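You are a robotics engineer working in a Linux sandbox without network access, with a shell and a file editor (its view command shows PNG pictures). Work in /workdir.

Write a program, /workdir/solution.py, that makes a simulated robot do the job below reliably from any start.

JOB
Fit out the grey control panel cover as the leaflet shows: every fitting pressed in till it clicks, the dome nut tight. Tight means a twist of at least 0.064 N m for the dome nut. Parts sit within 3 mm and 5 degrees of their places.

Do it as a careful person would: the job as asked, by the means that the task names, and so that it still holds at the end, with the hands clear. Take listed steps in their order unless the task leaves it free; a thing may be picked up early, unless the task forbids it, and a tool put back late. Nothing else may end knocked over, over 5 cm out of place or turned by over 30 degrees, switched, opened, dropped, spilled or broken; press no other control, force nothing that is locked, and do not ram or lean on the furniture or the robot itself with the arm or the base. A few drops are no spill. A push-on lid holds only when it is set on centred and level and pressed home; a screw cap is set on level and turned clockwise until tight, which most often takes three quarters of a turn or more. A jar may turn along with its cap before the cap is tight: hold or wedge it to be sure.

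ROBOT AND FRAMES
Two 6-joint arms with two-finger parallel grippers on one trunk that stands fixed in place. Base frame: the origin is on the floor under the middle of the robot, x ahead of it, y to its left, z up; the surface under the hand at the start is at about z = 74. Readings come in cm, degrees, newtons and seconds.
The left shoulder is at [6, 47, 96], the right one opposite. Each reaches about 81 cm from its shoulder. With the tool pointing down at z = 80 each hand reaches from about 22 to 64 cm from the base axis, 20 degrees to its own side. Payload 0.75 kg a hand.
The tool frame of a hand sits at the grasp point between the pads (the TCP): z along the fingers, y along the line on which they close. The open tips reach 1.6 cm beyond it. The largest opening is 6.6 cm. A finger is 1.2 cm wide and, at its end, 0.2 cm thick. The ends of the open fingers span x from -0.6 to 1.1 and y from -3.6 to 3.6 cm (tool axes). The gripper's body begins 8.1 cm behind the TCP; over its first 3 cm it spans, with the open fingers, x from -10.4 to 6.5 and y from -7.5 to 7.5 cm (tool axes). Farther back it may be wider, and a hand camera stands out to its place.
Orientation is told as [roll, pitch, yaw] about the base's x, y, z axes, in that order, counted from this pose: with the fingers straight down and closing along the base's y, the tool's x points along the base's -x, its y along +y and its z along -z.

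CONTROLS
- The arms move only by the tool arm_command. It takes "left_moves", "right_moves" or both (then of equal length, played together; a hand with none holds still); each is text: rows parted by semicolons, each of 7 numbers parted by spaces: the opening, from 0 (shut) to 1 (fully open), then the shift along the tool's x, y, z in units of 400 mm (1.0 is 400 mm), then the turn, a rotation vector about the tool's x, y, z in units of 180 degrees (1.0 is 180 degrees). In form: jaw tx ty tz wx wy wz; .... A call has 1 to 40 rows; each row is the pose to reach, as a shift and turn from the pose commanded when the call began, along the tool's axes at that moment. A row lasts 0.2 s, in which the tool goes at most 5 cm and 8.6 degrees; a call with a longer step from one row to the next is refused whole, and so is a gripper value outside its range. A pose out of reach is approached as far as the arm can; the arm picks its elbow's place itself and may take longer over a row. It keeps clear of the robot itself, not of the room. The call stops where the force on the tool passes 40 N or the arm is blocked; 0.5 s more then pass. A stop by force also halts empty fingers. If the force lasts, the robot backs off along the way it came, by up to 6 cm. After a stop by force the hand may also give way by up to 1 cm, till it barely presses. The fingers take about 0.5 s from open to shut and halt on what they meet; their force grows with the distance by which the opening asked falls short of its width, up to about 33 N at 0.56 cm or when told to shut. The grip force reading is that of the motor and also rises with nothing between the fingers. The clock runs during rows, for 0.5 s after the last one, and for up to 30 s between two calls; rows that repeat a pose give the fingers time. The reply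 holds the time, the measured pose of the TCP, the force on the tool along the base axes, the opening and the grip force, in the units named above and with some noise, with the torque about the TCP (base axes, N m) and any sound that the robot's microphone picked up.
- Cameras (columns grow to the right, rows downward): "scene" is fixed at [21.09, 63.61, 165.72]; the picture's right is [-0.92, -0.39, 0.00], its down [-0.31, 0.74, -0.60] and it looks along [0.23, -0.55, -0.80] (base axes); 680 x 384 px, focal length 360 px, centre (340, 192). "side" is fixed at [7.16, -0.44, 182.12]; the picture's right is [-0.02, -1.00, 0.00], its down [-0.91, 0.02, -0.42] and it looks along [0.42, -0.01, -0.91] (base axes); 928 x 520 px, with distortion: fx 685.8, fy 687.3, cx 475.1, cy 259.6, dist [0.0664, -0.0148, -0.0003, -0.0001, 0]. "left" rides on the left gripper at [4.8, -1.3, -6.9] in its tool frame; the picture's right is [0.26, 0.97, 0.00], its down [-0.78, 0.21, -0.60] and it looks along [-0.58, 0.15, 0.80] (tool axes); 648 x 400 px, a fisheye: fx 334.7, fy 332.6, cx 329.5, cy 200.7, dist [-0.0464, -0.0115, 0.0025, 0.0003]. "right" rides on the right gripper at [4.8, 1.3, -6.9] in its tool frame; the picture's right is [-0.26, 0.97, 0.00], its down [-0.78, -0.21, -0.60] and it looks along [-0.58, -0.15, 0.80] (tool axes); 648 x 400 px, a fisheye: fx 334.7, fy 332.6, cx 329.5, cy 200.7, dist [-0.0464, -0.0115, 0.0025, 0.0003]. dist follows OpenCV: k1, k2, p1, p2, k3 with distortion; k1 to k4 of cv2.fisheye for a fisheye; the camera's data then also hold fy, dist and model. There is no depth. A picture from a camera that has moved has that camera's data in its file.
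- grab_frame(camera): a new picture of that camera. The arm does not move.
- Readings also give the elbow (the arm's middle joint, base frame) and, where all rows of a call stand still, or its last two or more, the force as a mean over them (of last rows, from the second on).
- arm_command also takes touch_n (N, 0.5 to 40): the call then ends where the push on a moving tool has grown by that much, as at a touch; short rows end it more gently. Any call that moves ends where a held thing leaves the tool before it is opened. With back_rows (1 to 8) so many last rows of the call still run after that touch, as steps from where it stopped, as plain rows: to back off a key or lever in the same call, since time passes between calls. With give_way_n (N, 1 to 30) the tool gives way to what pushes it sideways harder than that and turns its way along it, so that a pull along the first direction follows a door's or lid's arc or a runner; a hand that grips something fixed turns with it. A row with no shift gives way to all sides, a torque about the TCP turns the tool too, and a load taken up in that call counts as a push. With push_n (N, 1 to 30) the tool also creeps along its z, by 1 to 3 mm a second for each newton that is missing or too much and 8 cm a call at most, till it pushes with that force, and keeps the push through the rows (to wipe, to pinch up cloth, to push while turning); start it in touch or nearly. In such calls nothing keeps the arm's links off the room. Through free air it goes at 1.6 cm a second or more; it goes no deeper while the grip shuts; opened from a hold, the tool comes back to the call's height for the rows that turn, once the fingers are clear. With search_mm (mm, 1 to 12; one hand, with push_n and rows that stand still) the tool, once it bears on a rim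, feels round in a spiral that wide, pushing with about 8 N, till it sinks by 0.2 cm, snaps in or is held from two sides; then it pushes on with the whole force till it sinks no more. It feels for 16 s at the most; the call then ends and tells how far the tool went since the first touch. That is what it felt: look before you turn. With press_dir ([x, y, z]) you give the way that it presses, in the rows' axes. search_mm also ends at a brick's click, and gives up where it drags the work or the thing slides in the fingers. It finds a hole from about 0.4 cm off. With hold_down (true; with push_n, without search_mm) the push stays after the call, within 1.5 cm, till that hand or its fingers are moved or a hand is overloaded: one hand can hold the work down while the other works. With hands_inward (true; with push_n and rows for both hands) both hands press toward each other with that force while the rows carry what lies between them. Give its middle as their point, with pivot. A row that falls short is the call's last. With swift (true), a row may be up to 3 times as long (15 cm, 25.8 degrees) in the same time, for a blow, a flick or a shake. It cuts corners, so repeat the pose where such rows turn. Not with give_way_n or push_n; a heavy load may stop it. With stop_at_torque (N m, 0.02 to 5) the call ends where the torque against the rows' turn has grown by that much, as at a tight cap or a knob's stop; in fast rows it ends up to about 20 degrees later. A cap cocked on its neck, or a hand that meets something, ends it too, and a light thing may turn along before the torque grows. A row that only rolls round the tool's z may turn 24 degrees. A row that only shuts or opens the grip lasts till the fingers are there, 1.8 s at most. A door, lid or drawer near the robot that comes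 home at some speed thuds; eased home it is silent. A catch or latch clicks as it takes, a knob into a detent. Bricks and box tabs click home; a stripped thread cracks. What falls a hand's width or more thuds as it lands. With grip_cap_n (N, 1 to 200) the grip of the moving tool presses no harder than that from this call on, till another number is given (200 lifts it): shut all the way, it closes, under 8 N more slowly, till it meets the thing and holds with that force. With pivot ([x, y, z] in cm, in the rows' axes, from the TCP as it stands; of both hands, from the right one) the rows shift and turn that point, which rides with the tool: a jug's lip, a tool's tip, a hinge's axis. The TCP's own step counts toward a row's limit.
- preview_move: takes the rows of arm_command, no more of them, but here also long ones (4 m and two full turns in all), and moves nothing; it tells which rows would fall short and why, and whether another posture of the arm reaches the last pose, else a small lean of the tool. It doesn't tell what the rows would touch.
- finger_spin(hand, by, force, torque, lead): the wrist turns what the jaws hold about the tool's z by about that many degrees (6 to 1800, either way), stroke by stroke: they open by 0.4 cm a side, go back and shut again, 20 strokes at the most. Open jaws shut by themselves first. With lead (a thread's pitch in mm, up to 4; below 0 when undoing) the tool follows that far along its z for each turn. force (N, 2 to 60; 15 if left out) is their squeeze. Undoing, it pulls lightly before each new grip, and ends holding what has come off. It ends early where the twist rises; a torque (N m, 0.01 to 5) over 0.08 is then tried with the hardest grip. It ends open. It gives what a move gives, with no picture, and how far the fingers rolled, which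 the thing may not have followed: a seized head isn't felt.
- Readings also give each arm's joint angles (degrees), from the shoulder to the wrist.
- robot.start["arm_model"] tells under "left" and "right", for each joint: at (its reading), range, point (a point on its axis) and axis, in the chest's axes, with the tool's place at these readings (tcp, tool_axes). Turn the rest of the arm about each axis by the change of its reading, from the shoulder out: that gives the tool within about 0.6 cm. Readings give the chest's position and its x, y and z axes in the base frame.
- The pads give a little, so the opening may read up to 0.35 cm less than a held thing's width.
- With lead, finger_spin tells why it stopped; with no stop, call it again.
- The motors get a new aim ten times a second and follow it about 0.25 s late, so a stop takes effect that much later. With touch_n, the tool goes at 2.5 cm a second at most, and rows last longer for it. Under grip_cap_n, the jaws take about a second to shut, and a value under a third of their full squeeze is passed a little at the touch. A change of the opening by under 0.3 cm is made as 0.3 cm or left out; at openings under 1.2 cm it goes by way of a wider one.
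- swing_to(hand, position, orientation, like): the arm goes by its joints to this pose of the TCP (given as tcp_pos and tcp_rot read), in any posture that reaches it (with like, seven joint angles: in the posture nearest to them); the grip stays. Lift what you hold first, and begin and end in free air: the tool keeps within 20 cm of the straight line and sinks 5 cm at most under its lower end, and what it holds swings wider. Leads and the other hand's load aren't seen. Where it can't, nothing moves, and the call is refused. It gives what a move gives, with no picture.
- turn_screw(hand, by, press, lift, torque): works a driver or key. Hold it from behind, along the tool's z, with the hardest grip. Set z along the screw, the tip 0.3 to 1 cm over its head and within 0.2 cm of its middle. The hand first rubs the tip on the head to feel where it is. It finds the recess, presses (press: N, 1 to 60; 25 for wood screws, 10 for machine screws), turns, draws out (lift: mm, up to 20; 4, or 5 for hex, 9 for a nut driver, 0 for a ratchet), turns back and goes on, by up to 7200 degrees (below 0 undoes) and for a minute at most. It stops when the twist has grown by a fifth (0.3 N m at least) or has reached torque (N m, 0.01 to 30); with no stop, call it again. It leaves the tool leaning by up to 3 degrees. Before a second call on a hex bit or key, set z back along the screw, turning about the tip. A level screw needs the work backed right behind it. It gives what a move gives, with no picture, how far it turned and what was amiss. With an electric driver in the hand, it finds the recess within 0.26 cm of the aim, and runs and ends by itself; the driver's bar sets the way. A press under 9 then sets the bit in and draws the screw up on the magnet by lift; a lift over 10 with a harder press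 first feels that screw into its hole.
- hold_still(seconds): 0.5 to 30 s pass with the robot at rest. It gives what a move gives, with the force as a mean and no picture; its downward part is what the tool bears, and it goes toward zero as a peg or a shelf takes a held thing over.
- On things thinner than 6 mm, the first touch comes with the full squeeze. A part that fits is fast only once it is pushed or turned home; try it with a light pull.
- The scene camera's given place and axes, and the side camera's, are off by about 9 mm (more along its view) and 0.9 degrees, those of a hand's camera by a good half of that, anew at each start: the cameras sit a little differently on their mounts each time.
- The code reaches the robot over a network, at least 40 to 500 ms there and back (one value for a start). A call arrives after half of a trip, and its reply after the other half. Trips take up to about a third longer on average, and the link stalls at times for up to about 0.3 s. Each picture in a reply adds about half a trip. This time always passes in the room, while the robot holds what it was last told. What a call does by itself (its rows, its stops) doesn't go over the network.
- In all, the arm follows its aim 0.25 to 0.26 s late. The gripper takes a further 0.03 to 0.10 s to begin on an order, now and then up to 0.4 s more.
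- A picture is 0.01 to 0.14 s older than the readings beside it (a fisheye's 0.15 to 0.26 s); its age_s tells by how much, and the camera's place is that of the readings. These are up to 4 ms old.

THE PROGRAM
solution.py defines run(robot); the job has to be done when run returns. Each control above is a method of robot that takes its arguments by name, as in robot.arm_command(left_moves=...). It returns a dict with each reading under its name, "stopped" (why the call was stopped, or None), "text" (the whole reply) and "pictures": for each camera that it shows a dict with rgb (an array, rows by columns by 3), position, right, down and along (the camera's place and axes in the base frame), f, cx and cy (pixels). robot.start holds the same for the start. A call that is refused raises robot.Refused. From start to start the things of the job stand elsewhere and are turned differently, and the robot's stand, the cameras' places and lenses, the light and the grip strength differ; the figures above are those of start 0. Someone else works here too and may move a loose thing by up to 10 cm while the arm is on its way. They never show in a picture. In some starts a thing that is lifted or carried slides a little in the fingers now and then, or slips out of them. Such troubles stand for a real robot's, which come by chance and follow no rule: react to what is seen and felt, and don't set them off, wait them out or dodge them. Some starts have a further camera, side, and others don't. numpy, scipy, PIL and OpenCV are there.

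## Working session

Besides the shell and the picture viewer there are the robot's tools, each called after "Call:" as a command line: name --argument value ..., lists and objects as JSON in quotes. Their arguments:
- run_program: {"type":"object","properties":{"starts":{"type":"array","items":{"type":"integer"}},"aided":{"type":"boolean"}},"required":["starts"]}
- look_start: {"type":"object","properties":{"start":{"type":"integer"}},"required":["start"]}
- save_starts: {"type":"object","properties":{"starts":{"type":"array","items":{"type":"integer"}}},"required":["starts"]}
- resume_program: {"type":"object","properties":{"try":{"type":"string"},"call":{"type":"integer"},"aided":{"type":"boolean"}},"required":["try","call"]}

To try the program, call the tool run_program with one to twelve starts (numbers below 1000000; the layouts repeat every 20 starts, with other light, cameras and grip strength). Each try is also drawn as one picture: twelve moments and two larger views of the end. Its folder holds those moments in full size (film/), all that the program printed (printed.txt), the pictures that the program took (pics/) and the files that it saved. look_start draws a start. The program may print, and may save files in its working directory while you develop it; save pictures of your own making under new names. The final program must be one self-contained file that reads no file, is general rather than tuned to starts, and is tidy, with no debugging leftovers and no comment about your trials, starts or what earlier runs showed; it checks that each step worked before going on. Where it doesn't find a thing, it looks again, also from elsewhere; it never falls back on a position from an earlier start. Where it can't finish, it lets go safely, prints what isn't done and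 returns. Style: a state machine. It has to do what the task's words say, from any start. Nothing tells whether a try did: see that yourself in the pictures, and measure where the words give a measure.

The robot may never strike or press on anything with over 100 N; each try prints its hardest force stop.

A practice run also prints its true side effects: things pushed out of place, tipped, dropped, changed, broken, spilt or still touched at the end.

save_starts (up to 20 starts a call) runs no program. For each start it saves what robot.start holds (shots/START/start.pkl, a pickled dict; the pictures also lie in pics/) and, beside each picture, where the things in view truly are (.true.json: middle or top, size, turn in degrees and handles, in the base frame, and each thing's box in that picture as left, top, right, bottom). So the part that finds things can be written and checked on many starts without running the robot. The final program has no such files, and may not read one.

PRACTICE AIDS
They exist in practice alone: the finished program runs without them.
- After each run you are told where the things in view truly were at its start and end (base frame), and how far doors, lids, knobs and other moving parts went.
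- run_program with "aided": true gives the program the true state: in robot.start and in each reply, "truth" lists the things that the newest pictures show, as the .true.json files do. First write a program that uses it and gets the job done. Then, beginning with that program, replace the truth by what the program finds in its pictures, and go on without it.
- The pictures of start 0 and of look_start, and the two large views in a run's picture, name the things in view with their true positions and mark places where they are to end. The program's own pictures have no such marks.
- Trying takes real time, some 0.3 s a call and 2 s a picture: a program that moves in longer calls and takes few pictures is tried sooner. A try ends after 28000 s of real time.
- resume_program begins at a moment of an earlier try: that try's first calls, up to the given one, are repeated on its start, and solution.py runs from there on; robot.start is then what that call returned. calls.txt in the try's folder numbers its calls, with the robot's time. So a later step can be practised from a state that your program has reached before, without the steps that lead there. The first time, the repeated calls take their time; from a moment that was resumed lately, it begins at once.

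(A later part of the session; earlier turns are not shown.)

```bash
cd /workdir; cat src/a_geom.py src/b_model.py src/e_kit.py src/f_bench.py; cat solution.py
```

```text
# ---------------------------------------------------------------- geometry
# Poses are 4 x 4 matrices; lengths are in cm and angles in degrees.

DOWN = np.diag([-1.0, 1.0, -1.0])           # tool axes at roll = pitch = yaw = 0


def turn(axis, angle):
    """Rotation matrix about the x (0), y (1) or z (2) axis."""
    c, s = math.cos(math.radians(angle)), math.sin(math.radians(angle))
    i, j = (axis + 1) % 3, (axis + 2) % 3
    m = np.eye(3)
    m[i, i], m[i, j], m[j, i], m[j, j] = c, -s, s, c
    return m


def frame(rotation=None, origin=(0.0, 0.0, 0.0)):
    m = np.eye(4)
    if rotation is not None:
        m[:3, :3] = rotation
    m[:3, 3] = origin
    return m


def shift(x=0.0, y=0.0, z=0.0):
    return frame(None, (x, y, z))


def level(x, y, z, yaw=0.0):
    return frame(turn(2, yaw), (x, y, z))


def inverse(m):
    return frame(m[:3, :3].T, -m[:3, :3].T @ m[:3, 3])


def apply(m, points):
    return np.asarray(points, float) @ m[:3, :3].T + m[:3, 3]


def to_twist(m):
    """Shift and rotation vector of a pose, as six numbers."""
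    return np.r_[m[:3, 3], Rotation.from_matrix(m[:3, :3]).as_rotvec(degrees=True)]


def from_twist(twist):
    return frame(Rotation.from_rotvec(twist[3:], degrees=True).as_matrix(), twist[:3])


def yaw_of(m):
    return math.degrees(math.atan2(m[1, 0] - m[0, 1], m[0, 0] + m[1, 1]))


def tilt_of(m):
    return math.degrees(math.acos(min(1.0, max(-1.0, m[2, 2]))))


def wrap(angle, period=360.0):
    return (angle + period / 2) % period - period / 2


def leaning(heading, lean, tip):
    """Tool pose with the fingers' ends at `tip`. The camera's side of the hand
    faces `heading`, and the fingers slant that way by `lean`."""
    axes = turn(2, heading) @ turn(1, -lean) @ DOWN @ turn(2, 180)
    return frame(axes, np.asarray(tip, float) - axes @ FINGERTIP)


def between(a, b, fraction):
    """The pose that lies part of the way from a to b."""
    axes = a[:3, :3] @ from_twist(to_twist(inverse(a) @ b) * fraction)[:3, :3]
    return frame(axes, a[:3, 3] + (b[:3, 3] - a[:3, 3]) * fraction)


# The joints, from the shoulder out: waist, upper arm, elbow, forearm roll, wrist pitch, wrist roll.
UPPER_ARM, FOREARM, HAND = 30.594, 30.0, 19.974
SHOULDER = {"left": np.array([6.0, 47.0, 96.0]), "right": np.array([6.0, -47.0, 96.0])}
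WRIST_TO_TOOL = np.array([[0.0, 0, 1], [0, 1, 0], [-1, 0, 0]])


def forward(side, q):
    upper = turn(2, q[0]) @ turn(1, q[1])
    fore = upper @ turn(1, q[2])
    hand = fore @ turn(0, q[3]) @ turn(1, q[4]) @ turn(0, q[5])
    return frame(hand @ WRIST_TO_TOOL,
                 SHOULDER[side] + UPPER_ARM * upper[:, 0] + FOREARM * fore[:, 0] + HAND * hand[:, 0])


def stretch(side, pose):
    """Distance from the shoulder to the wrist."""
    return np.linalg.norm(pose[:3, 3] - HAND * pose[:3, 2] - SHOULDER[side])


def backward(side, pose):
    """Joint angles for a tool pose, with the elbow up and the wrist bent down."""
    wrist = pose[:3, 3] - HAND * pose[:3, 2] - SHOULDER[side]
    distance = np.linalg.norm(wrist)
    bend = math.acos(np.clip((distance ** 2 - UPPER_ARM ** 2 - FOREARM ** 2) / (2 * UPPER_ARM * FOREARM), -1, 0.995))
    rise = math.asin(wrist[2] / distance) + math.atan2(FOREARM * math.sin(bend), UPPER_ARM + FOREARM * math.cos(bend))
    arm = np.degrees([math.atan2(wrist[1], wrist[0]), -rise, bend])
    m = (turn(2, arm[0]) @ turn(1, arm[1] + arm[2])).T @ pose[:3, :3] @ WRIST_TO_TOOL.T
    return np.r_[arm, np.degrees([math.atan2(m[1, 0], -m[2, 0]), math.acos(np.clip(m[0, 0], -1, 1)),
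                                  math.atan2(m[0, 1], m[0, 2])])]


def tip_jacobian(side, q):
    """Shift of the fingers' ends for a degree of each joint (3 x 6)."""
    tips = [apply(forward(side, q + step), FINGERTIP) for step in np.vstack([np.zeros(6), 0.01 * np.eye(6)])]
    return (np.array(tips[1:]) - tips[0]).T / 0.01
# ------------------------------------------------------------------ shapes
# A fitting's frame lies in the middle of the face that it rests on, with z up
# and x as on its board. Boards and cover have theirs on their top face.

COLOURS = {
    "table": (124, 143, 116), "finger": (42, 38, 34), "cover": (215, 195, 175), "dark": (35, 22, 12),
    "board": (196, 150, 105), "board side": (99, 77, 56), "glass": (53, 71, 64), "green": (70, 143, 63),
    "black": (70, 61, 57), "black side": (38, 29, 23), "white": (283, 278, 264), "white side": (181, 154, 129),
    "steel": (279, 254, 227), "steel side": (149, 126, 103), "grey": (119, 112, 108), "grey side": (64, 56, 51),
    "orange": (265, 156, 67), "orange side": (137, 61, 11), "blue": (93, 124, 190), "blue side": (39, 43, 60),
    "teal": (69, 166, 159), "teal side": (48, 89, 78), "yellow": (269, 211, 43), "yellow side": (170, 120, 9),
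    "red": (202, 53, 41), "chrome side": (190, 165, 140), "cover side": (128, 116, 104),
}

Patch = namedtuple("Patch", "shapes colour trust", defaults=(1.0,))


def disc(z, radius, corners=28):
    angles = np.linspace(0, 2 * np.pi, corners, endpoint=False)
    radius *= 1.004 if corners > 8 else 1.0
    return np.column_stack([radius * np.cos(angles), radius * np.sin(angles), np.full(corners, float(z))])


def oblong(z, half_x, half_y, corner=0.0):
    points = []
    for quarter, (sx, sy) in enumerate(((1, 1), (-1, 1), (-1, -1), (1, -1))):
        for a in np.linspace(0, np.pi / 2, 1 if corner == 0 else 3 if corner < 0.5 else 5) + quarter * np.pi / 2:
            points.append((sx * (half_x - corner) + corner * np.cos(a), sy * (half_y - corner) + corner * np.sin(a), z))
    return np.array(points, float)


def at_height(points, z):
    return points * (1, 1, 0) + (0, 0, z)


def block(top, base, colour, trust=1.0):
    return [Patch([np.vstack([top, at_height(top, base)])], colour + " side", 0.7 * trust), Patch([top], colour, trust)]


def pillow(half, base, top, bevel, colour):
    """A box (two half sizes) or a cylinder (one) with rounded edges."""
    rings = []
    for angle in np.radians([0, 45, 90]):
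        inset, rise = bevel * (1 - math.cos(angle)), bevel * (1 - math.sin(angle))
        sizes = [size - inset for size in half]
        rings += [disc(z, *sizes) if len(half) == 1 else oblong(z, *sizes, bevel - inset + 1e-3)
                  for z in (top - rise, base + rise)]
    return [Patch([np.vstack(rings)], colour + " side"), Patch([rings[2]], colour, 0.4)]


def dome(radius, base, shoulder, top, colour):
    rings = [disc(shoulder + (top - shoulder) * math.sin(a), radius * math.cos(a)) for a in np.radians([0, 20, 40, 60, 78])]
    return [Patch([np.vstack([disc(base, radius)] + rings)], colour)]


def bore(top, base, colour="dark"):
    return [Patch([top, at_height(top, base)], colour)]


def placed(patches, pose):
    return [p._replace(shapes=[apply(pose, s) for s in p.shapes]) for p in patches]


def lamp(colour):
    return block(disc(0.25, 1.05), 0, "chrome", 0.0)[:1] + dome(0.935, 0.26, 0.965, 1.645, colour)


LOOKS = {
    "rivet": pillow((0.8,), 0, 1.0, 0.11, "blue"),
    "grille": pillow((2.03, 2.835), 0, 1.0, 0.23, "white")
    + [Patch([oblong(1.03, 0.15, 2.19) + (0.597 * k, 0, 0)], "dark", 0.5) for k in range(-2, 3)],
    "grommet": block(disc(1.0, 1.35), 0, "black") + [Patch([disc(1.0, 0.595)], "dark", 0.5)],
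    "red lamp": lamp("red"), "yellow lamp": lamp("yellow"), "green lamp": lamp("green"),
    "key": pillow((1.21, 1.61), 0, 0.99, 0.19, "black") + pillow((0.77, 1.165), 0.88, 1.37, 0.19, "orange"),
    "gland": pillow((1.31, 1.31), 0, 1.0, 0.2, "grey") + block(disc(1.84, 0.8), 1.0, "grey", 0.5)
    + [Patch([disc(1.84, 0.365)], "dark", 0.5)],
    "collar": block(disc(0.9, 2.19), 0, "yellow") + [Patch([disc(0.9, 0.935)], "yellow side")]
    + bore(disc(0.9, 0.935), -0.8),
    "bezel": block(oblong(0.98, 2.785, 4.485), 0, "black") + bore(oblong(0.98, 1.625, 3.335), -1.05, "board side"),
    "nut": [Patch([np.vstack([disc(0, 1.365, 6), disc(1.23, 1.365, 6)])], "steel side", 0.7)]
    + block(disc(1.81, 1.155), 1.23, "steel") + [Patch([disc(1.81, 0.39)], "board side")],
    "stop button": dome(1.575, 0.44, 1.5, 1.85, "red"),
    "window": pillow((2.135, 3.805), 0, 0.975, 0.22, "teal") + [Patch([oblong(1.0, 1.505, 3.21)], "glass")],
}

BOARDS = {side: placed(block(oblong(0, 12.18, 10.48, 0.8), -2, "board", 0.5), shift(-7.51, y))
          for side, y in (("left", 6.0), ("right", -6.0))}
COVER = oblong(0, 10.27, 17.3, 1.7)

# The fittings in the leaflet's order: step, kind, board, place on it, place in the cover.
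KIT = (
    (2, "rivet", "left", (-17.3, -1.0), (7.8, 14.8)), (2, "rivet", "left", (-17.5, 4.0), (-7.8, 14.8)),
    (2, "rivet", "right", (-17.3, 1.0), (7.8, -14.8)), (2, "rivet", "right", (-17.3, -4.0), (-7.8, -14.8)),
    (3, "grille", "left", (0.0, 0.0), (5.3, 9.5)), (3, "grommet", "left", (-7.0, 11.0), (0.0, 13.5)),
    (3, "grille", "right", (0.0, 0.0), (5.3, -9.5)), (3, "grommet", "right", (-7.0, -4.5), (0.0, -13.5)),
    (4, "red lamp", "right", (-7.0, 1.5), (-0.6, 4.5)), (4, "green lamp", "left", (-7.0, 4.0), (-0.6, -4.5)),
    (4, "yellow lamp", "left", (-7.0, -1.5), (-0.6, 0.0)),
    (5, "key", "left", (-12.3, -0.5), (-6.2, 2.6)), (5, "key", "right", (-12.3, 0.5), (-6.2, -2.6)),
    (6, "gland", "left", (-12.7, 6.0), (-5.2, 9.0)), (6, "bezel", "left", (0.0, 10.5), (5.3, 0.0)),
    (6, "collar", "right", (-8.0, -12.2), (-5.2, -9.0)),
    (7, "nut", "left", (-15.0, 12.2), (-5.2, 9.0)), (7, "stop button", "right", (-15.5, -11.5), (-5.2, -9.0)),
    (7, "window", "right", (0.0, -11.0), (5.3, 0.0)),
)
HOLES = {
    "rivet": disc(0, 0.405), "grille": oblong(0, 1.58, 2.43), "grommet": disc(0, 0.98), "red lamp": disc(0, 0.79),
    "yellow lamp": disc(0, 0.79), "green lamp": disc(0, 0.79), "key": oblong(0, 0.88, 1.28),
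    "gland": oblong(0, 0.925, 0.925), "bezel": oblong(0, 2.19, 3.92), "collar": disc(0, 1.38),
    "stop button": disc(0, 0.935), "window": oblong(0, 1.625, 3.2),
}


def hole(kind):
    return [Patch([HOLES[kind]], "cover side", 0.8)] + bore(HOLES[kind], -0.39)


def peg(kind, length):
    """The part of a fitting that goes into its hole."""
    rim = HOLES[kind]
    inward = np.sign(rim) if len(rim) == 4 else rim / np.linalg.norm(rim[0])
    colour = "black side" if "lamp" in kind or kind == "stop button" else LOOKS[kind][0].colour
    return [Patch([np.vstack([at_height(rim - inset * inward, z) for inset, z in (
        (0.055, 0.3), (0.055, 0.12 - length), (0.17, -length))])], colour)]


FINGERTIP = np.array([0.28, 0.0, 1.62])      # middle of the fingers' ends, in the tool's frame


def fingers(opening):
    """Both fingers in the tool's frame: a wedge, its round knuckle and its root."""
    wedge = [(x, y, 1.62) for x in (0.78, -0.22) for y in (0.0, 0.17)]
    wedge += [(1.93, 0.62, -4.09), (1.82, 2.47, -3.65), (-3.31, 0.85, -6.93), (-3.31, 2.8, -6.93),
              (1.24, 0.8, -6.13), (1.24, 2.8, -6.13)]
    knuckle = [(1.62 + 1.08 * math.cos(a), y, -5.02 + 1.08 * math.sin(a))
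               for a in np.radians([-60, -30, 0, 20, 40, 60, 80, 180]) for y in (0.75, 2.53)]
    root = [(x, y, z) for x, z in ((1.85, -6.1), (-2.1, -5.9), (-2.3, -9.0), (1.85, -8.0)) for y in (0.9, 3.5)]
    return [Patch([(np.array(points) + (0, opening / 2, 0)) * (1, side, 1)], "finger", trust)
            for side in (1, -1) for points, trust in ((wedge, 1.0), (knuckle, 0.3), (root, 0.0))]
# ---------------------------------------------------------------- fittings

# Half sizes where the fingers take a fitting (one for a round one), its height, the length of its peg,
# and how far from its middle two fingertips can press on it.
Size = namedtuple("Size", "half height peg rim")
SIZES = {
    "rivet": Size((0.8,), 1.0, 1.3, 0.1), "grommet": Size((1.35,), 1.0, 0.9, 0.95),
    "collar": Size((2.2,), 0.9, 0.8, 1.55), "red lamp": Size((0.95,), 1.6, 1.2, 0.35),
    "yellow lamp": Size((0.95,), 1.6, 1.2, 0.35), "green lamp": Size((0.95,), 1.6, 1.2, 0.35),
    "stop button": Size((1.6,), 1.8, 1.3, 0.5), "key": Size((1.2, 1.6), 1.3, 1.35, 0.3),
    "gland": Size((1.3, 1.3), 1.9, 1.2, 0.55), "grille": Size((2.0, 2.8), 1.0, 1.0, 0.9),
    "bezel": Size((2.8, 4.5), 1.0, 1.0, 2.2), "window": Size((2.1, 3.75), 0.7, 1.35, 0.9),
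    "nut": Size((1.37, 1.19), 1.8, 0.0, 0.0),
}
STANDS_ON = {"nut": "gland", "stop button": "collar", "window": "bezel"}
SEAT_HEIGHT = {"nut": 0.95, "stop button": 0.9, "window": 1.0}


class Fitting:
    def __init__(self, step, kind, board, pocket, hole):
        self.step, self.kind, self.size, self.looks = step, kind, SIZES[kind], LOOKS[kind]
        self.carrier, self.pose = board, shift(*pocket)      # what it is on, and where on that
        self.seat = shift(*hole, SEAT_HEIGHT.get(kind, 0.0))
        self.whole = (peg(kind, self.size.peg) if self.size.peg else []) + self.looks
        self.round = len(self.size.half) == 1
        self.play = 0.01 if self.round else 4.0              # doubt about its turn when it is loose
        self.done = False
        self.setbacks = 0


# The hand's heading and lean in the fitting's frame, where its tips are, how wide the thing is there, a cost.
Grasp = namedtuple("Grasp", "heading lean tip width cost")


def grasps(part):
    """The ways to take an upright fitting. A round one may be turned at will."""
    half = part.size.half
    for lean in range(-35, 41, 5):
        height = 0.2 + 0.5 * abs(math.sin(math.radians(lean))) + (0.35 if part.kind == "stop button" else 0.0)
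        if part.kind == "collar":
            for heading in range(0, 360, 10):
                yield Grasp(heading, lean, (0, 0, height), 2 * half[0], 0.0)
        elif part.round:
            yield Grasp(0, lean, (0, 0, height), 2 * half[0], 0.0)
        elif part.kind == "nut":
            for heading in range(0, 360, 60) if lean == 0 else ():
                yield Grasp(heading, 0, turn(2, heading) @ (FINGERTIP[0], 0, 0.3), 2 * half[1], 0.0)
        elif part.kind == "bezel":
            for (heading, ahead), end in itertools.product(((0, 1), (180, -1)), (1, -1)):
                yield Grasp(heading, lean, (ahead * lean / 75, end * 3.835, height), 1.29, 0.0)
        elif part.kind == "window":
            for heading, along in itertools.product((90, 270), (0, 1.3, -1.3, 2.4, -2.4)):
                yield Grasp(heading, lean, (0, along, height), 2 * half[0], along ** 2 / 3)
        else:
            for heading, across in ((0, 1), (90, 0), (180, 1), (270, 0)):
                yield Grasp(heading, lean, (0, 0, height), 2 * half[across], 0.3 * half[across])


def hand_on(pose, grasp):
    return pose @ leaning(grasp.heading, grasp.lean, grasp.tip)


def strain(side, pose):
    """How awkward a tool pose is for an arm; infinite beyond its reach."""
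    q, reach = backward(side, pose), stretch(side, pose)
    if reach > 59.6 or q[4] < 12 or abs(q[5]) > 163 or abs(q[3]) > 110:
        return math.inf
    outward, lever, _ = turn(2, -q[0]) @ pose[:3, 2] * HAND
    lean = math.degrees(math.acos(-pose[2, 2]))
    return ((max(reach - 55, 0) / 2) ** 2 + (max(25 - q[4], 0) / 8) ** 2 + (lever / 5) ** 2 + (lean / 20) ** 2
            + (min(outward, 0) / 3) ** 2)


def turns(part):
    """The turns about its own axis with which a fitting may be seated."""
    period = {"gland": 90, "nut": 60, "collar": 360}.get(part.kind, 10 if part.round else 360)
    return [level(0, 0, 0, yaw) for yaw in range(0, 360, period)]


Plan = namedtuple("Plan", "cost side grasp source target")


def plan_move(part, sides, source, target):
    """The easiest arm and grasp to take a fitting from one pose to another.
    `source` and `target` of the plan are the turns to give those poses."""
    best = Plan(math.inf, None, None, None, None)
    for side, grasp in itertools.product(sides, grasps(part)):
        ends = []
        for pose, choices in ((source, turns(part) if part.round else [np.eye(4)]), (target, turns(part))):
            hands = [hand_on(pose @ choice, grasp) for choice in choices]
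            ends.append([(cost, backward(side, hand)[5], choice) for hand, choice in zip(hands, choices)
                         if (cost := strain(side, hand)) < 30])
        for first, second in itertools.product(*ends):
            cost = (grasp.cost + (min(grasp.lean + 15, 0) / 7) ** 2 + first[0] + second[0]
                    + (abs(first[1] - second[1]) + abs(first[1])) / 200)
            if cost < best.cost:
                best = Plan(cost, side, grasp, first[2], second[2])
    return best


def plan_push(part, sides, seat):
    """The easiest arm and grasp to press on a fitting with both fingertips."""
    best = Plan(math.inf, None, None, np.eye(4), np.eye(4))
    for side, heading, lean in itertools.product(sides, range(0, 360, 10), range(-35, 36, 5)):
        width = 2 * part.size.rim / (max(abs(math.sin(math.radians(heading))), 0.1) if part.kind == "bezel" else 1)
        low_corner = turn(2, heading)[:, 0] * 0.5 * math.copysign(min(abs(lean) / 10, 1), lean)
        grasp = Grasp(heading, lean, low_corner + (0, 0, part.size.height + 0.5 * abs(math.sin(math.radians(lean)))),
                      max(width - 0.2, 0.0), 0.0)
        hand = hand_on(seat, grasp)
        cost = strain(side, hand) + (max(stretch(side, hand) - 53, 0) / 2) ** 2 + abs(backward(side, hand)[5]) / 60
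        if width < 6.0 and cost < best.cost:
            best = best._replace(cost=cost, side=side, grasp=grasp)
    return best
# --------------------------------------------------------------- the bench

TABLE, BOARD_TOP, COVER_TOP = 74.0, 76.2, 79.25
OUTWARD = {"left": 1, "right": -1}


class View:
    """A picture from the camera of a hand at rest, with that hand's fingers masked."""

    def __init__(self, robot, arm):
        arm.send([arm.aim])
        self.picture = Picture(robot.grab_frame(camera=arm.side)["pictures"][arm.side])
        self.arm, self.hand = arm, arm.pose
        self.masks = [] if arm.mount is None else silhouettes(self.picture, fingers(arm.opening), arm.mount, 3)

    @property
    def camera(self):
        return self.hand @ inverse(self.arm.mount)

    def hide(self, held):
        """Masks the fitting in the hand as well."""
        self.masks += silhouettes(self.picture, held.whole, self.arm.mount @ held.pose, 3)


class Bench:
    """What is known of the work: where the boards, the cover and the fittings are."""

    def __init__(self, robot):
        self.robot, self.survey = robot, Survey()
        self.arms = {side: Arm(robot, side, self.survey) for side in ("left", "right")}
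        self.parts = [Fitting(*entry) for entry in KIT]
        self.found = set()                   # the boards and the cover, once they have been seen

    def on(self, carrier):
        return [part for part in self.parts if part.carrier == carrier]

    def place(self, carrier):
        return np.eye(4) if carrier == "table" else self.survey.place(carrier)

    def where(self, part):
        return self.place(part.carrier) @ part.pose

    def put(self, part, carrier, pose):
        part.carrier, part.pose = carrier, inverse(self.place(carrier)) @ pose

    def bodies(self, carrier, eye):
        """A board or the cover and the fittings on it, the farthest from the eye first."""
        base = BOARDS.get(carrier) or [Patch([COVER], "cover", 0.2 if eye[2] > 18 else 0.0)] + [
            patch for part in self.parts if part.kind not in STANDS_ON for patch in placed(hole(part.kind), part.seat)]
        parts = sorted(self.on(carrier), key=lambda p: (p.pose[2, 3] > 0.5, -math.dist(p.pose[:2, 3], eye[:2])))
        return [(base, np.eye(4))] + [(part.looks, part.pose) for part in parts], parts

    def calibrate(self, view):
        """Finds how the camera sits on its hand from the outlines of the fingers."""
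        arm, best = view.arm, (0.0, None)
        given = inverse(view.picture.pose) @ arm.reading
        for depth in (0.0, 0.8, -0.8, 1.6, -1.6):
            guess = shift(z=depth) @ given
            motion, _, drawing = fit(view.picture, [(fingers(arm.opening), guess)], [0], np.eye(4),
                                     (0.4, 0.4, 0.6, 0.4, 0.4, 0.4), reaches=(14, 10, 7, 5, 3, 2), coarse=True)
            best = max(best, (drawing.score, motion @ guess), key=lambda entry: entry[0])
            if best[0] > 0.85:
                break
        if best[0] > 0.7:
            arm.mount = best[1]
            view.masks = silhouettes(view.picture, fingers(arm.opening), arm.mount, 3)
        return best[0] > 0.7

    def search(self, view, carrier):
        """Seeks a board or the cover anywhere in a view. Returns its pose, or None."""
        if carrier == "cover":
            height, x, y, yaws = COVER_TOP, (30, 72), (-25, 35), range(-20, 21, 5)
        else:
            height, x, y, yaws = BOARD_TOP, (20, 90), sorted((0, 70 * OUTWARD[carrier])), range(-60, 61, 5)
        patches = [patch for body, pose in self.bodies(carrier, np.zeros(3))[0] for patch in placed(body, pose)]
        top = TopView(view.picture, view.camera, height, view.masks, 0.4, x, y)
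        for x, y, yaw in itertools.islice(top.find(patches, yaws), 2):
            pose = self.measure(view, carrier, level(x, y, height, yaw))
            if pose is not None:
                return pose
        return None

    def measure(self, view, carrier, guess=None, focus=None):
        """The pose of a board or the cover as this view shows it, or None.
        The survey learns from it. A guess stands for a thing that is not yet known."""
        arm, to_camera = view.arm, inverse(view.camera)
        if guess is None:
            pose, spread = self.place(carrier), 1.5 * self.survey.spread(arm, carrier)
            pivot = shift(*apply(view.hand, FINGERTIP))
        else:
            pose, spread = guess, np.array([1.0, 1.0, 1.2, 3.0, 3.0, 3.0])
            pivot = shift(*apply(guess, (-7, 6 * OUTWARD[carrier], 0) if carrier in BOARDS else (0, 0, 0)))
        bodies, _ = self.bodies(carrier, apply(inverse(pose), view.camera[:3, 3]))
        bodies = [(patches, to_camera @ pose @ own) for patches, own in bodies]
        focus, fits = None if focus is None else apply(to_camera @ pose, focus), []
        for spread in (spread, np.maximum(2 * spread, (0.6, 0.6, 0.6, 1.5, 1.5, 1.5))):
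            fits.append(fit(view.picture, bodies, range(len(bodies)), to_camera @ pivot, spread, view.masks,
                            coarse=spread[:3].max() > 0.3, focus=focus))
            if fits[-1][2].score > 0.6:
                break
        motion, covariance, drawing = max(fits, key=lambda result: result[2].score)
        view.drawing = drawing  # dev
        if drawing.score < (0.48 if guess is None else 0.55):
            return None
        seen = inverse(arm.mount) @ motion @ to_camera @ pose
        if guess is not None:
            self.survey.locate(carrier, (*guess[:3, 3], yaw_of(guess)), (5.0, 5.0, 0.3, 10.0))
            arms = np.cross(pivot[:3, 3] - apply(view.hand, FINGERTIP), np.eye(3)).T * math.pi / 180
            carry = np.block([[np.eye(3), arms], [np.zeros((3, 3)), np.eye(3)]])
            covariance = carry @ covariance @ carry.T
        self.survey.loosen(carrier, 0.04)
        view.surprise = self.survey.surprise(arm, carrier, seen, covariance)  # dev
        if self.survey.surprise(arm, carrier, seen, covariance) > 6:
            self.survey.loosen(carrier, 2.0)
            if drawing.score < 0.6 or self.survey.surprise(arm, carrier, seen, covariance) > 6:
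                return None
        self.survey.update(arm, carrier, seen, covariance)
        self.found.add(carrier)
        view.hand = arm.pose
        return view.hand @ seen

    def refine(self, view, part, base, spread):
        """Fits one fitting alone, on a board or the cover whose pose is known.
        Returns its pose and how well it matched."""
        to_camera = inverse(view.camera)
        bodies, parts = self.bodies(part.carrier, apply(inverse(base), view.camera[:3, 3]))
        bodies = [(patches, to_camera @ base @ own) for patches, own in bodies]
        index = 1 + parts.index(part)
        motion, _, drawing = fit(view.picture, bodies, [index], bodies[index][1], spread, view.masks,
                                 reaches=(6, 4, 3, 2), coarse=spread[0] > 0.15)
        view.drawing = drawing  # dev
        return view.camera @ motion @ bodies[index][1], drawing.score

    def loose(self, view, part, pose, spread):
        """Fits a fitting that is on nothing known. Returns its pose and how well it matched."""
        to_camera = inverse(view.camera)
        motion, _, drawing = fit(view.picture, [(part.whole, to_camera @ pose)], [0], to_camera @ shift(*pose[:3, 3]),
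                                 spread, view.masks, reaches=(6, 4, 3, 2), coarse=True, alone=True)
        view.drawing = drawing  # dev
        return view.camera @ motion @ to_camera @ pose, drawing.score

    def in_hand(self, view, part):
        """The pose of the held fitting in the hand, allowing for it having slid or tipped if need be."""
        mount, best, most = view.arm.mount, part.pose, 0.3
        for spread in ((0.12, 0.03, 0.07, 0.5, 2.5, 0.5), (0.35, 0.05, 0.35, 1.0, 12.0, 1.0)):
            motion, _, drawing = fit(view.picture, [(part.whole, mount @ part.pose)], [0], mount @ shift(*FINGERTIP),
                                     spread, view.masks, reaches=(6, 4, 3, 2), coarse=True, alone=True)
            note("held %.2f" % drawing.score, to_twist(shift(*-FINGERTIP) @ inverse(mount) @ motion @ mount @ shift(*FINGERTIP)))  # dev
            if drawing.score > most:
                best, most = inverse(mount) @ motion @ mount @ part.pose, drawing.score + 0.1
                view.drawing = drawing  # dev
            if drawing.score > 0.8:
                break
        return best

    def support(self, point):
        """The board under a point, or else the table."""
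        for side, (_, top) in BOARDS.items():
            local = apply(inverse(self.place(side)), (*point[:2], 0))
            if cv2.pointPolygonTest(top.shapes[0][:, :2].astype(np.float32), tuple(local[:2]), False) > 0:
                return side
        return "table"

    def spot(self, view, part, last):
        """Seeks a stray fitting around its last pose, standing on the table or a board. Notes where it is."""
        to_camera, masks = inverse(view.camera), list(view.masks)
        masks += silhouettes(view.picture, [Patch([COVER], "cover")], to_camera @ self.place("cover"), 2)
        for other in self.parts:
            if other.carrier in BOARDS:
                masks += silhouettes(view.picture, other.looks, to_camera @ self.where(other), 2)
        yaws = yaw_of(last) + np.array([0] if part.round else sorted(range(-90, 90, 10), key=abs))
        best = 0.5
        for floor in (TABLE, BOARD_TOP):
            height = floor + part.size.peg
            top = TopView(view.picture, view.camera, height + 0.8 * part.size.height, masks, 0.15,
                          *(last[:2, 3:] + (-16, 16)))
            for x, y, yaw in itertools.islice(top.find(part.looks, yaws, 6.0), 4):
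                carrier = self.support((x, y))
                if (carrier == "table") == (floor == TABLE):
                    pose, score = self.loose(view, part, level(x, y, height, yaw), (0.5, 0.5, 0.05, 0.1, 0.1, part.play))
                    note("spot", carrier, np.array([x, y, yaw]), pose[:3, 3], "%.2f" % score)  # dev
                    if score > best:
                        best = score
                        self.put(part, carrier, level(*pose[:2, 3], height, yaw_of(pose)))
        return part.carrier is not None
import sys; sys.path.insert(0,'/workdir')
from drv import *
def gl(rep):
    for t in rep.get('truth',[]):
        if 'gland' in t['name']: return t['centre'],t['yaw'],t['tilt']
def exp(job,R):
    arm=job.arm
    def st(tag,rep): R.say('EXP',tag,job.offset()[:3],arm.force[2],arm.sounds,gl(rep),arm.opening)
    def load(rest,fs,sign):
        n=len(arm.sounds)
        for f in fs:
            rep=arm.send([rest+arm.yielding((0,0,sign*f))]*3); st('%+d'%(sign*f),rep)
            if len(arm.sounds)>n: return True
    job.start_nut(); job.screw(); job.regrip(); job.screw()
    R.grab_frame(camera='left')
    arm.relax(); arm.grip(0,grip_cap_n=200); rest=arm.aim
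    if not load(rest,(4,6,8,10),1): job.regrip(); job.screw(); arm.relax(); rest=arm.aim
    if not arm.sounds and not load(rest,(4,6,8,10),1): return lambda: None
    if not load(rest,(10,20,26),-1):
        st('ease',arm.send([rest+arm.yielding((0,0,-4))]*3))
        st('open',arm.grip(3.8)); st('wait',arm.grip(3.8,rows=10)); st('shut',arm.grip(0))
    if arm.sounds[-1]=='pop':
        here=arm.pose
        st('lift',arm.move(shift(z=.7)@here,.3)); st('lower',arm.reach(here)); rest=arm.aim
        if not load(rest,(10,20,26),-1):
            arm.relax(); here=arm.pose
            st('lift',arm.move(shift(z=1.8)@here,.3)); st('lower',arm.reach(here)); rest=arm.aim
            load(rest,(10,20,26),-1)
    return lambda: None
def run(robot): drive(robot,setup=exp,resume='/workdir/runs/017_start3/st/352_start_nut.pkl')
```

```bash
cd /workdir; cat src/c_vision.py; cat res.sh lg.sh lb.sh; ls runs
```

```text
# ------------------------------------------------------------------ vision
# A body is a list of convex patches with a pose in the camera's frame. Its
# outlines are drawn, the matching colour steps are sought across them in the
# picture, and the pose is bent until both agree.

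HIDDEN = -1                                  # label of pixels that tell nothing


class Picture:
    def __init__(self, data):
        self.data = data
        self.rgb = data["rgb"].astype(np.float32)
        self.height, self.width = self.rgb.shape[:2]
        axes = np.column_stack([data["right"], data["down"], data["along"]])
        self.pose = frame(Rotation.from_matrix(axes).as_matrix(), data["position"])
        self.fisheye = data.get("model") == "fisheye"
        self.focal = np.array([data["f"], data.get("fy", data["f"])])
        self.centre = np.array([data["cx"], data["cy"]]) - 0.5
        self.gain = np.ones(3)               # colour cast and exposure
        self._blurred = {}

    def blurred(self, sigma):
        if sigma not in self._blurred:
            self._blurred[sigma] = cv2.GaussianBlur(self.rgb, (0, 0), sigma)
        return self._blurred[sigma]

    def project(self, points):
        """Pixels of points given in the camera's frame."""
        xy, z = points[..., :2], points[..., 2]
        k = self.data.get("dist")
        if self.fisheye:
            r = np.maximum(np.hypot(xy[..., 0], xy[..., 1]), 1e-9)
            a = np.minimum(np.arctan2(r, z), 1.9)
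            a2 = a * a
            xy = xy * (a * (1 + a2 * (k[0] + a2 * (k[1] + a2 * (k[2] + a2 * k[3])))) / r)[..., None]
        else:
            xy = xy / np.maximum(z, 1.0)[..., None]
            if k is not None:
                r2 = np.minimum((xy * xy).sum(-1), 1.5)
                xy = xy * (1 + r2 * (k[0] + r2 * (k[1] + r2 * k[4])))[..., None]
        return self.centre + self.focal * xy

    def hidden(self, masks):
        """The pixels under the masks: polygons, each with a margin (px)."""
        covered = np.zeros((self.height, self.width), np.uint8)
        for polygon, margin in masks:
            polygon = np.round(polygon * 8).astype(np.int32)
            cv2.fillPoly(covered, [polygon], 1, shift=3)
            cv2.polylines(covered, [polygon], True, 1, 2 * margin + 1, shift=3)
        return covered > 0

    def inside(self, pixels, margin=3):
        ok = ((pixels >= margin) & (pixels <= (self.width - 1 - margin, self.height - 1 - margin))).all(-1)
        if self.fisheye:
            ok &= np.linalg.norm(pixels - self.centre, axis=-1) < 0.98 * self.focal[0]
        return ok


def sample(image, pixels):
    pixels = pixels.astype(np.float32)
    return cv2.remap(image, pixels[..., 0], pixels[..., 1], cv2.INTER_LINEAR,
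                     borderMode=cv2.BORDER_REPLICATE)


def outline(points, eye, spacing):
    """Points along the outline of a convex patch as seen from the eye, with
    the two corners and the fraction that each is interpolated from."""
    rays = points - eye
    flat = rays[:, :2] / np.maximum(np.abs(rays[:, 2:]), 0.05)
    first = cv2.convexHull(flat.astype(np.float32), returnPoints=False)[:, 0]
    second = np.roll(first, -1)
    unit = rays / np.linalg.norm(rays, axis=1)[:, None]
    count = np.ceil(np.linalg.norm(unit[second] - unit[first], axis=1) / spacing).astype(int).clip(1)
    side = np.repeat(np.arange(len(first)), count)
    fraction = (np.arange(len(side)) - (np.cumsum(count) - count)[side]) / count[side]
    return first[side], second[side], fraction


class Drawing:
    """The bodies as the camera should see them: a label for each pixel and
    points along each visible edge. Later bodies cover earlier ones."""

    def __init__(self, picture, bodies, masks=(), alone=False, spacing=5.0):
        """Edges of bodies drawn `alone` are told by their own colour only, whatever lies behind."""
        self.picture, self.labels = picture, np.zeros((picture.height, picture.width), np.int16)
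        self.alone = alone
        self.patches, self.owners = [Patch(None, "table")], [-1]
        rims = []
        for index, (patches, pose) in enumerate(bodies):
            eye = inverse(pose)[:3, 3]
            for patch in patches:
                label, fills = len(self.patches), []
                self.patches.append(patch)
                self.owners.append(index)
                for number, points in enumerate(patch.shapes):
                    i, j, f = outline(points, eye, spacing / picture.focal[0])
                    rim = points[i] + (points[j] - points[i]) * f[:, None]
                    pixels = picture.project(apply(pose, rim))
                    fills.append(np.round(pixels * 8).astype(np.int32))
                    twin = rim + (patch.shapes[-1 - number] - points)[0]       # a bore's other end
                    beyond = picture.project(apply(pose, twin)) - pixels if len(patch.shapes) > 1 else 0 * pixels
                    trust = np.full(len(i), patch.trust * 0.4 ** number)
                    rims.append((np.full(len(i), label), rim, pixels, beyond, trust))
                    rims[-1] += (np.column_stack([np.full(len(i), number), i, j, f]),)  # dev
                self._fill(fills, label)
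        self.labels[picture.hidden(masks)] = HIDDEN
        self._find_edges(rims)

    def _fill(self, polygons, label):
        """Paints where all the polygons overlap: a bore shows its depth only
        where both of its ends line up."""
        if len(polygons) == 1:
            cv2.fillPoly(self.labels, polygons, label, shift=3)
            return
        count = np.zeros(self.labels.shape, np.uint8)
        for polygon in polygons:
            count += cv2.fillPoly(np.zeros_like(count), [polygon], 1, shift=3)
        self.labels[count == len(polygons)] = label

    def label_at(self, pixels):
        at = np.round(pixels).astype(int)
        return self.labels[at[:, 1].clip(0, self.picture.height - 1), at[:, 0].clip(0, self.picture.width - 1)]

    def _find_edges(self, rims):
        label, _, start, beyond, trust = (np.concatenate([r[k] for r in rims]) for k in range(5))
        along = np.concatenate([np.roll(r[2], -1, 0) - r[2] for r in rims])
        middle = np.concatenate([(r[1] + np.roll(r[1], -1, 0)) / 2 for r in rims])
        centre = np.concatenate([np.broadcast_to(r[2].mean(0), r[2].shape) for r in rims])
        source = np.concatenate([r[5] for r in rims])  # dev
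        pixels = start + along / 2
        length = np.linalg.norm(along, axis=1)
        normal = along[:, ::-1] * (1, -1) / np.maximum(length, 1e-6)[:, None]
        normal *= np.sign(((pixels - centre) * normal).sum(1))[:, None]
        inner, outer = self.label_at(pixels - 1.7 * normal), self.label_at(pixels + 1.7 * normal)
        self.colours = np.array([COLOURS[p.colour] for p in self.patches], np.float32)
        step = self.colours[label] - self.colours[outer]
        trust = trust * np.minimum(length / 5.0, 1.0) * ((beyond * normal).sum(1) >= 0)
        hues = np.array([p.colour.split()[0] for p in self.patches])
        distinct = (hues[label] != hues[outer]) if self.alone else np.linalg.norm(step, axis=1) > 28
        keep = ((inner == label) & (outer != label) & (outer != HIDDEN) & (outer < label) & (trust > 0)
                & (self.label_at(pixels + 4 * normal) != HIDDEN)
                & distinct & self.picture.inside(pixels))
        self.points, self.pixels, self.normal = middle[keep], pixels[keep], normal[keep]
        self.label, self.step, self.trust = label[keep], step[keep], trust[keep]
        self.owner = np.array(self.owners)[self.label]
        self.source, self.outer = source[keep], outer[keep]  # dev

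    def learn_colours(self):
        """Takes each patch's colour from the picture, shade included."""
        for label in np.unique(self.label):
            seen = self.picture.rgb[self.labels == label]
            if len(seen) > 30:
                self.colours[label] = np.median(seen, axis=0) / self.picture.gain

    def contrast(self, inner, outer, index):
        """How much the colours met just inside and outside of edge points look like those edges."""
        if self.alone:
            own = self.colours[self.label[index]][:, None]
            near, far = (np.linalg.norm(rgb - own, axis=2) for rgb in (inner, outer))
            scale = 0.5 * np.linalg.norm(own, axis=2) + 25
            return np.linalg.norm(inner - outer, axis=2) / scale / (1 + (near / (0.7 * far + 0.3 * scale)) ** 4)
        size = np.linalg.norm(self.step[index], axis=1)[:, None]
        slope = np.einsum("nkc,nc->nk", inner - outer, self.step[index] / size)
        agree = slope / (np.linalg.norm(inner - outer, axis=2) + 3.0)
        return np.clip(slope / size, 0, None) * np.clip(agree, 0, 1) ** 2

    def seek(self, reach):
        """How far outward of each edge point the picture shows the expected
        colour step (px), and how clearly (0 to 1)."""
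        offsets = np.arange(-reach - 2, reach + 2.01, 0.5)
        if not len(self.pixels):
            return np.zeros(0), np.zeros(0)
        line = self.pixels[:, None] + offsets[None, :, None] * self.normal[:, None]
        values = sample(self.picture.blurred(0.6), line) / self.picture.gain
        score = self.contrast(values[:, :-4], values[:, 4:], slice(None))
        offsets = offsets[2:-2]
        peak = (score[:, 1:-1] >= score[:, :-2]) & (score[:, 1:-1] > score[:, 2:])
        merit = np.minimum(score[:, 1:-1], 0.5) * peak * (1 - 0.5 * (offsets[1:-1] / (reach + 1)) ** 2)
        best = merit.argmax(1) + 1
        rows = np.arange(len(best))
        a, b, c = score[rows, best - 1], score[rows, best], score[rows, best + 1]
        found = offsets[best] + 0.25 * np.clip((a - c) / np.minimum(a - 2 * b + c, -1e-6), -1, 1)
        inner, outer = values[rows, best].sum(1), values[rows, best + 4].sum(1)
        found -= 0.5 * (inner - outer) / (inner + outer + 20)        # blur makes bright faces look larger
        clarity = np.clip((b - 0.06) / 0.2, 0, 1) * (merit[rows, best - 1] > 0)
        return found, clarity

    def search(self, pivot, spread):
        """The twist about the pivot that lays the chosen edges best on the
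        picture. Each small group of edge points scores every shift nearby;
        twists drawn at random, ever nearer the best, collect those scores."""
        index = np.flatnonzero(self.chosen)
        index = index[::1 + len(index) // 450]
        cell = np.floor(self.pixels[index] / 70).astype(int) @ (1, 100)
        _, group = np.unique(cell, return_inverse=True)
        member = (group == np.arange(group.max() + 1)[:, None]).astype(np.float32)
        middles = member @ self.seen[index] / member.sum(1)[:, None]
        across = [pixel_jacobian(self.picture, middles, np.array(d, float), pivot) for d in ((1, 0), (0, 1))]
        size_px = np.median(np.linalg.norm(np.hstack(across) * np.tile(spread, 2), axis=1))
        pitch = 2 if size_px < 12 else 3 if size_px < 30 else 4
        half = int(np.clip(2.2 * size_px / pitch, 5, 22))
        image = self.picture.blurred(0.5 * pitch) / self.picture.gain.astype(np.float32)
        grid = np.arange(-half, half + 1) * pitch
        at = self.pixels[index, None] + np.stack(np.meshgrid(grid, grid), -1).reshape(-1, 2)
        span = 0.8 * pitch * self.normal[index, None]
        score = self.contrast(sample(image, at - span), sample(image, at + span), index)
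        score = np.minimum(score / 0.42, 1) * self.picture.inside(at, 0)
        maps = ((member * self.trust[index]) @ score).reshape(-1, len(grid), len(grid)).astype(np.float32)
        rng = np.random.default_rng(0)
        best, rows = np.zeros((1, 6)), np.arange(len(maps))
        for blur, scatter, count in ((1.6, 1.0, 30000), (1.0, 0.35, 15000), (0.6, 0.15, 6000), (0.3, 0.06, 3000)):
            soft = np.pad([cv2.GaussianBlur(m, (0, 0), blur) for m in maps], ((0, 0), (1, 1), (1, 1)))
            twists = np.vstack([best, best[rng.integers(len(best), size=count)]
                                + rng.normal(size=(count, 6)) * scatter * np.asarray(spread)])
            u, v = ((twists @ j.T / pitch + half + 1.5).astype(int).clip(0, 2 * half + 2) for j in across)
            total = soft[rows, v, u].sum(1) * (1 - 0.008 * ((twists / spread) ** 2).sum(1))
            best = twists[np.argsort(-total)[:40]]
        return best[0]

    def measure_gain(self):
        """Sets the picture's colour gain from its large, plain faces."""
        labels = self.labels[::6, ::6]
        plain = np.array([p.colour in ("cover", "board") for p in self.patches] + [False])[labels]
        if plain.sum() > 40:
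            ratio = self.picture.rgb[::6, ::6][plain] / self.colours[labels[plain]]
            self.picture.gain = np.clip(np.median(ratio, axis=0), 0.4, 1.6)


def pixel_jacobian(picture, points, normal, pivot):
    """How far each point moves along its normal (px) for a small twist about
    the pivot frame; the points and the pivot are in the camera's frame."""
    base = picture.project(points)
    slope = np.stack([((picture.project(points + 1e-3 * axis) - base) * normal).sum(1) * 1e3
                      for axis in pivot[:3, :3].T], 1)
    local = apply(inverse(pivot), points)
    return np.hstack([slope, np.cross(local, slope) * math.pi / 180])


def fit(picture, bodies, moving, pivot, spread, masks=(), reaches=(10, 5, 3, 2), coarse=False, alone=False, focus=None):
    """Moves the bodies numbered in `moving` as one until they match the picture.

    `spread` is how far they are thought to be off, as a twist about `pivot`; edges near
    the point `focus` count most. Returns the motion (camera frame), the covariance of that
    twist and the final drawing, whose `score` is the share of their edges that was confirmed.
    """
    motion, weight = np.eye(4), np.diag(1 / np.asarray(spread, float) ** 2)
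    information = weight

    def draw():
        moved = [(p, motion @ pose if i in moving else pose) for i, (p, pose) in enumerate(bodies)]
        result = Drawing(picture, moved, masks, alone)
        if alone:
            result.learn_colours()
        result.chosen = np.isin(result.owner, moving)
        poses = np.array([pose for _, pose in moved])[result.owner]
        result.seen = np.einsum("nij,nj->ni", poses[:, :3, :3], result.points) + poses[:, :3, 3]
        return result

    def solve(jacobian, offset, trust, scale):
        prior = to_twist(inverse(pivot) @ motion @ pivot)
        twist = np.zeros(6)
        for soften in (4.0, 2.0, 1.0, 1.0):
            w = trust / (1 + ((offset - jacobian @ twist) / (scale * soften)) ** 2) ** 2
            normal_matrix = (jacobian.T * w) @ jacobian / 4.0 + weight
            twist = np.linalg.solve(normal_matrix, (jacobian.T * w) @ offset / 4.0 - weight @ prior)
        return pivot @ from_twist(prior + twist) @ inverse(pivot), normal_matrix

    drawing = draw()
    drawing.measure_gain()
    if coarse and drawing.chosen.sum() > 8:
        motion = pivot @ from_twist(drawing.search(pivot, spread)) @ inverse(pivot)
        drawing = draw()
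        drawing.measure_gain()
    for reach in reaches:
        use = drawing.chosen
        if use.sum() > 5:
            offset, clarity = drawing.seek(reach)
            if focus is not None:
                clarity *= 0.25 + 3.0 / (1 + (np.linalg.norm(drawing.seen - focus, axis=1) / 3.0) ** 3)
            jacobian = pixel_jacobian(picture, drawing.seen[use], drawing.normal[use], pivot)
            motion, information = solve(jacobian, offset[use], (drawing.trust * clarity)[use], 0.7 + 0.25 * reach)
            drawing = draw()
    drawing.offset, drawing.clarity = drawing.seek(3)
    drawing.matched = (np.abs(drawing.offset) < 1.6) & (drawing.clarity > 0.3)
    trust = drawing.trust * drawing.chosen
    drawing.score = (trust * drawing.matched).sum() / (trust.sum() + 1.0)
    return motion, np.linalg.inv(information), drawing


def silhouettes(picture, patches, pose, margin):
    """Masks that hide a body, given in the camera's frame, from a fit."""
    masks = []
    for patch in patches:
        points = apply(pose, patch.shapes[0])
        i, j, f = outline(points, np.zeros(3), 0.03)
        masks.append((picture.project(points[i] + (points[j] - points[i]) * f[:, None]), margin))
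    return masks


def tint(rgb):
    """Hue and brightness, scaled so that a step of 1 is a clear difference."""
    rgb = np.maximum(rgb, 0) + 6.0
    total = rgb.sum(-1, keepdims=True)
    return np.concatenate([rgb / total / 0.05, np.log(total) / 0.45], -1).astype(np.float32)


class TopView:
    """A picture laid on a level plane: rows run along x and columns along y."""

    def __init__(self, picture, camera, height, masks, pitch, x, y):
        self.corner, self.pitch = np.array([x[0], y[0]], float), pitch
        xs, ys = np.meshgrid(np.arange(*x, pitch), np.arange(*y, pitch), indexing="ij")
        points = apply(inverse(camera), np.stack([xs, ys, np.full_like(xs, height)], -1))
        pixels = picture.project(points)
        hidden = picture.hidden(masks).astype(np.float32)
        self.valid = picture.inside(pixels) & (points[..., 2] > 1) & (sample(hidden, pixels) == 0)
        self.rgb = sample(picture.blurred(1.0), pixels)
        green = self.valid & (self.rgb[..., 1] > 1.04 * self.rgb[..., [0, 2]].max(-1))
        if green.sum() > 50:
            self.rgb /= np.median(self.rgb[green], axis=0) / COLOURS["table"]

    def find(self, patches, yaws, radius=26.0):
        """Yields the places (x, y, yaw) where a body's colours match, the best first."""
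        half = int(radius / self.pitch)
        names = sorted({p.colour for p in patches if "side" not in p.colour})
        seen = tint(self.rgb)
        evidence = [(np.exp(-0.5 * ((seen - tint(np.array(COLOURS[n]))) ** 2).sum(-1) / 1.7) - 0.3) * self.valid
                    for n in names]
        size = [cv2.getOptimalDFTSize(n + 2 * half) for n in self.valid.shape]
        spectra = [np.fft.rfft2(e, size) for e in evidence]
        scores = []
        for yaw in yaws:
            labels = np.full((2 * half + 1,) * 2, -1, np.int16)
            for patch in patches:
                if patch.colour in names:
                    flat = half - apply(level(0, 0, 0, yaw), patch.shapes[0])[:, 1::-1] / self.pitch
                    hull = cv2.convexHull(np.round(flat * 8).astype(np.int32))
                    cv2.fillPoly(labels, [hull], names.index(patch.colour), shift=3)
            areas = [labels == i for i in range(len(names))]
            total = sum(s * np.fft.rfft2(a / math.sqrt(a.sum() + 20), size) for s, a in zip(spectra, areas))
            scores.append(np.fft.irfft2(total, size)[half:half + self.valid.shape[0], half:half + self.valid.shape[1]])
        best = np.max(scores, axis=0)
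        while best.max() > 0.01:
            row, column = np.unravel_index(best.argmax(), best.shape)
            yield (*(self.corner + self.pitch * np.array([row, column])), yaws[np.argmax([s[row, column] for s in scores])])
            cv2.circle(best, (int(column), int(row)), half // 2, 0.0, -1)
#!/bin/bash
# batch summary: res.sh NNN
for d in runs/$1_start*; do echo "${d#runs/} $(grep -o '^#[0-9]* t=[0-9]*' $d/dev.txt | tail -1): $(grep -h RESULT $d/dev.txt | sed "s/ *RESULT //; s/ \['snap'\]//; s/ \[\]//; s/ True//; s/ False/!/; s/ lamp//; s/pushed [a-z]*/P/; s/  */ /g" | tr '\n' ';')"; grep -A30 Traceback $d/dev.txt | tail -8; done
#!/bin/bash
# compact log: lg.sh run [from-call]
sed -e 's/np.float64//g; s/arm_command//; s/grab_frame.*/pic/; s/  */ /g; s/\([0-9]\.[0-9][0-9]\)[0-9]\{4,\}/\1/g; s/\[ /[/g; s/ w=[0-9]*//' runs/$1/dev.txt | grep -v -e 'stops so far' -e '>> stopped' | awk -v from=${2:-0} -v to=${3:-99999} '/^#/{n=substr($1,2)+0} n>=from && n<=to' | cut -c1-${W:-200}
#!/bin/bash
# brief log: notes only, each with the number of the last call
./lg.sh "$@" | grep -v -e '^ ==' -e '^ board 0.[6-9]' -e '^ slip' -e '^ down' -e '^ home' -e 'heard: snap' -e '^ calib' -e '^ cover 0.[7-9]' | sed 's/Grasp(heading=//; s/, tip=.*width=/ w/; s/, cost.*skew=/ sk/' | awk '/^#/{n=$1; if ($0 ~ /STOP|finger_spin/) print; next} {print n $0}'
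002_start1
003_start0
004_start0
004_start1
004_start2
005_start0
006_start0
007_start0
008_start0
008_start1
008_start2
008_start3
008_start4
008_start6
009_start0
009_start1
009_start10
009_start15
009_start7
009_start9
010_start15
011_start15
012_start9
013_start15
014_start15
015_start9
016_start0
016_start1
016_start10
016_start15
016_start17
016_start2
016_start3
016_start7
017_start10
017_start3
018_start3
019_start3
020_start3
```

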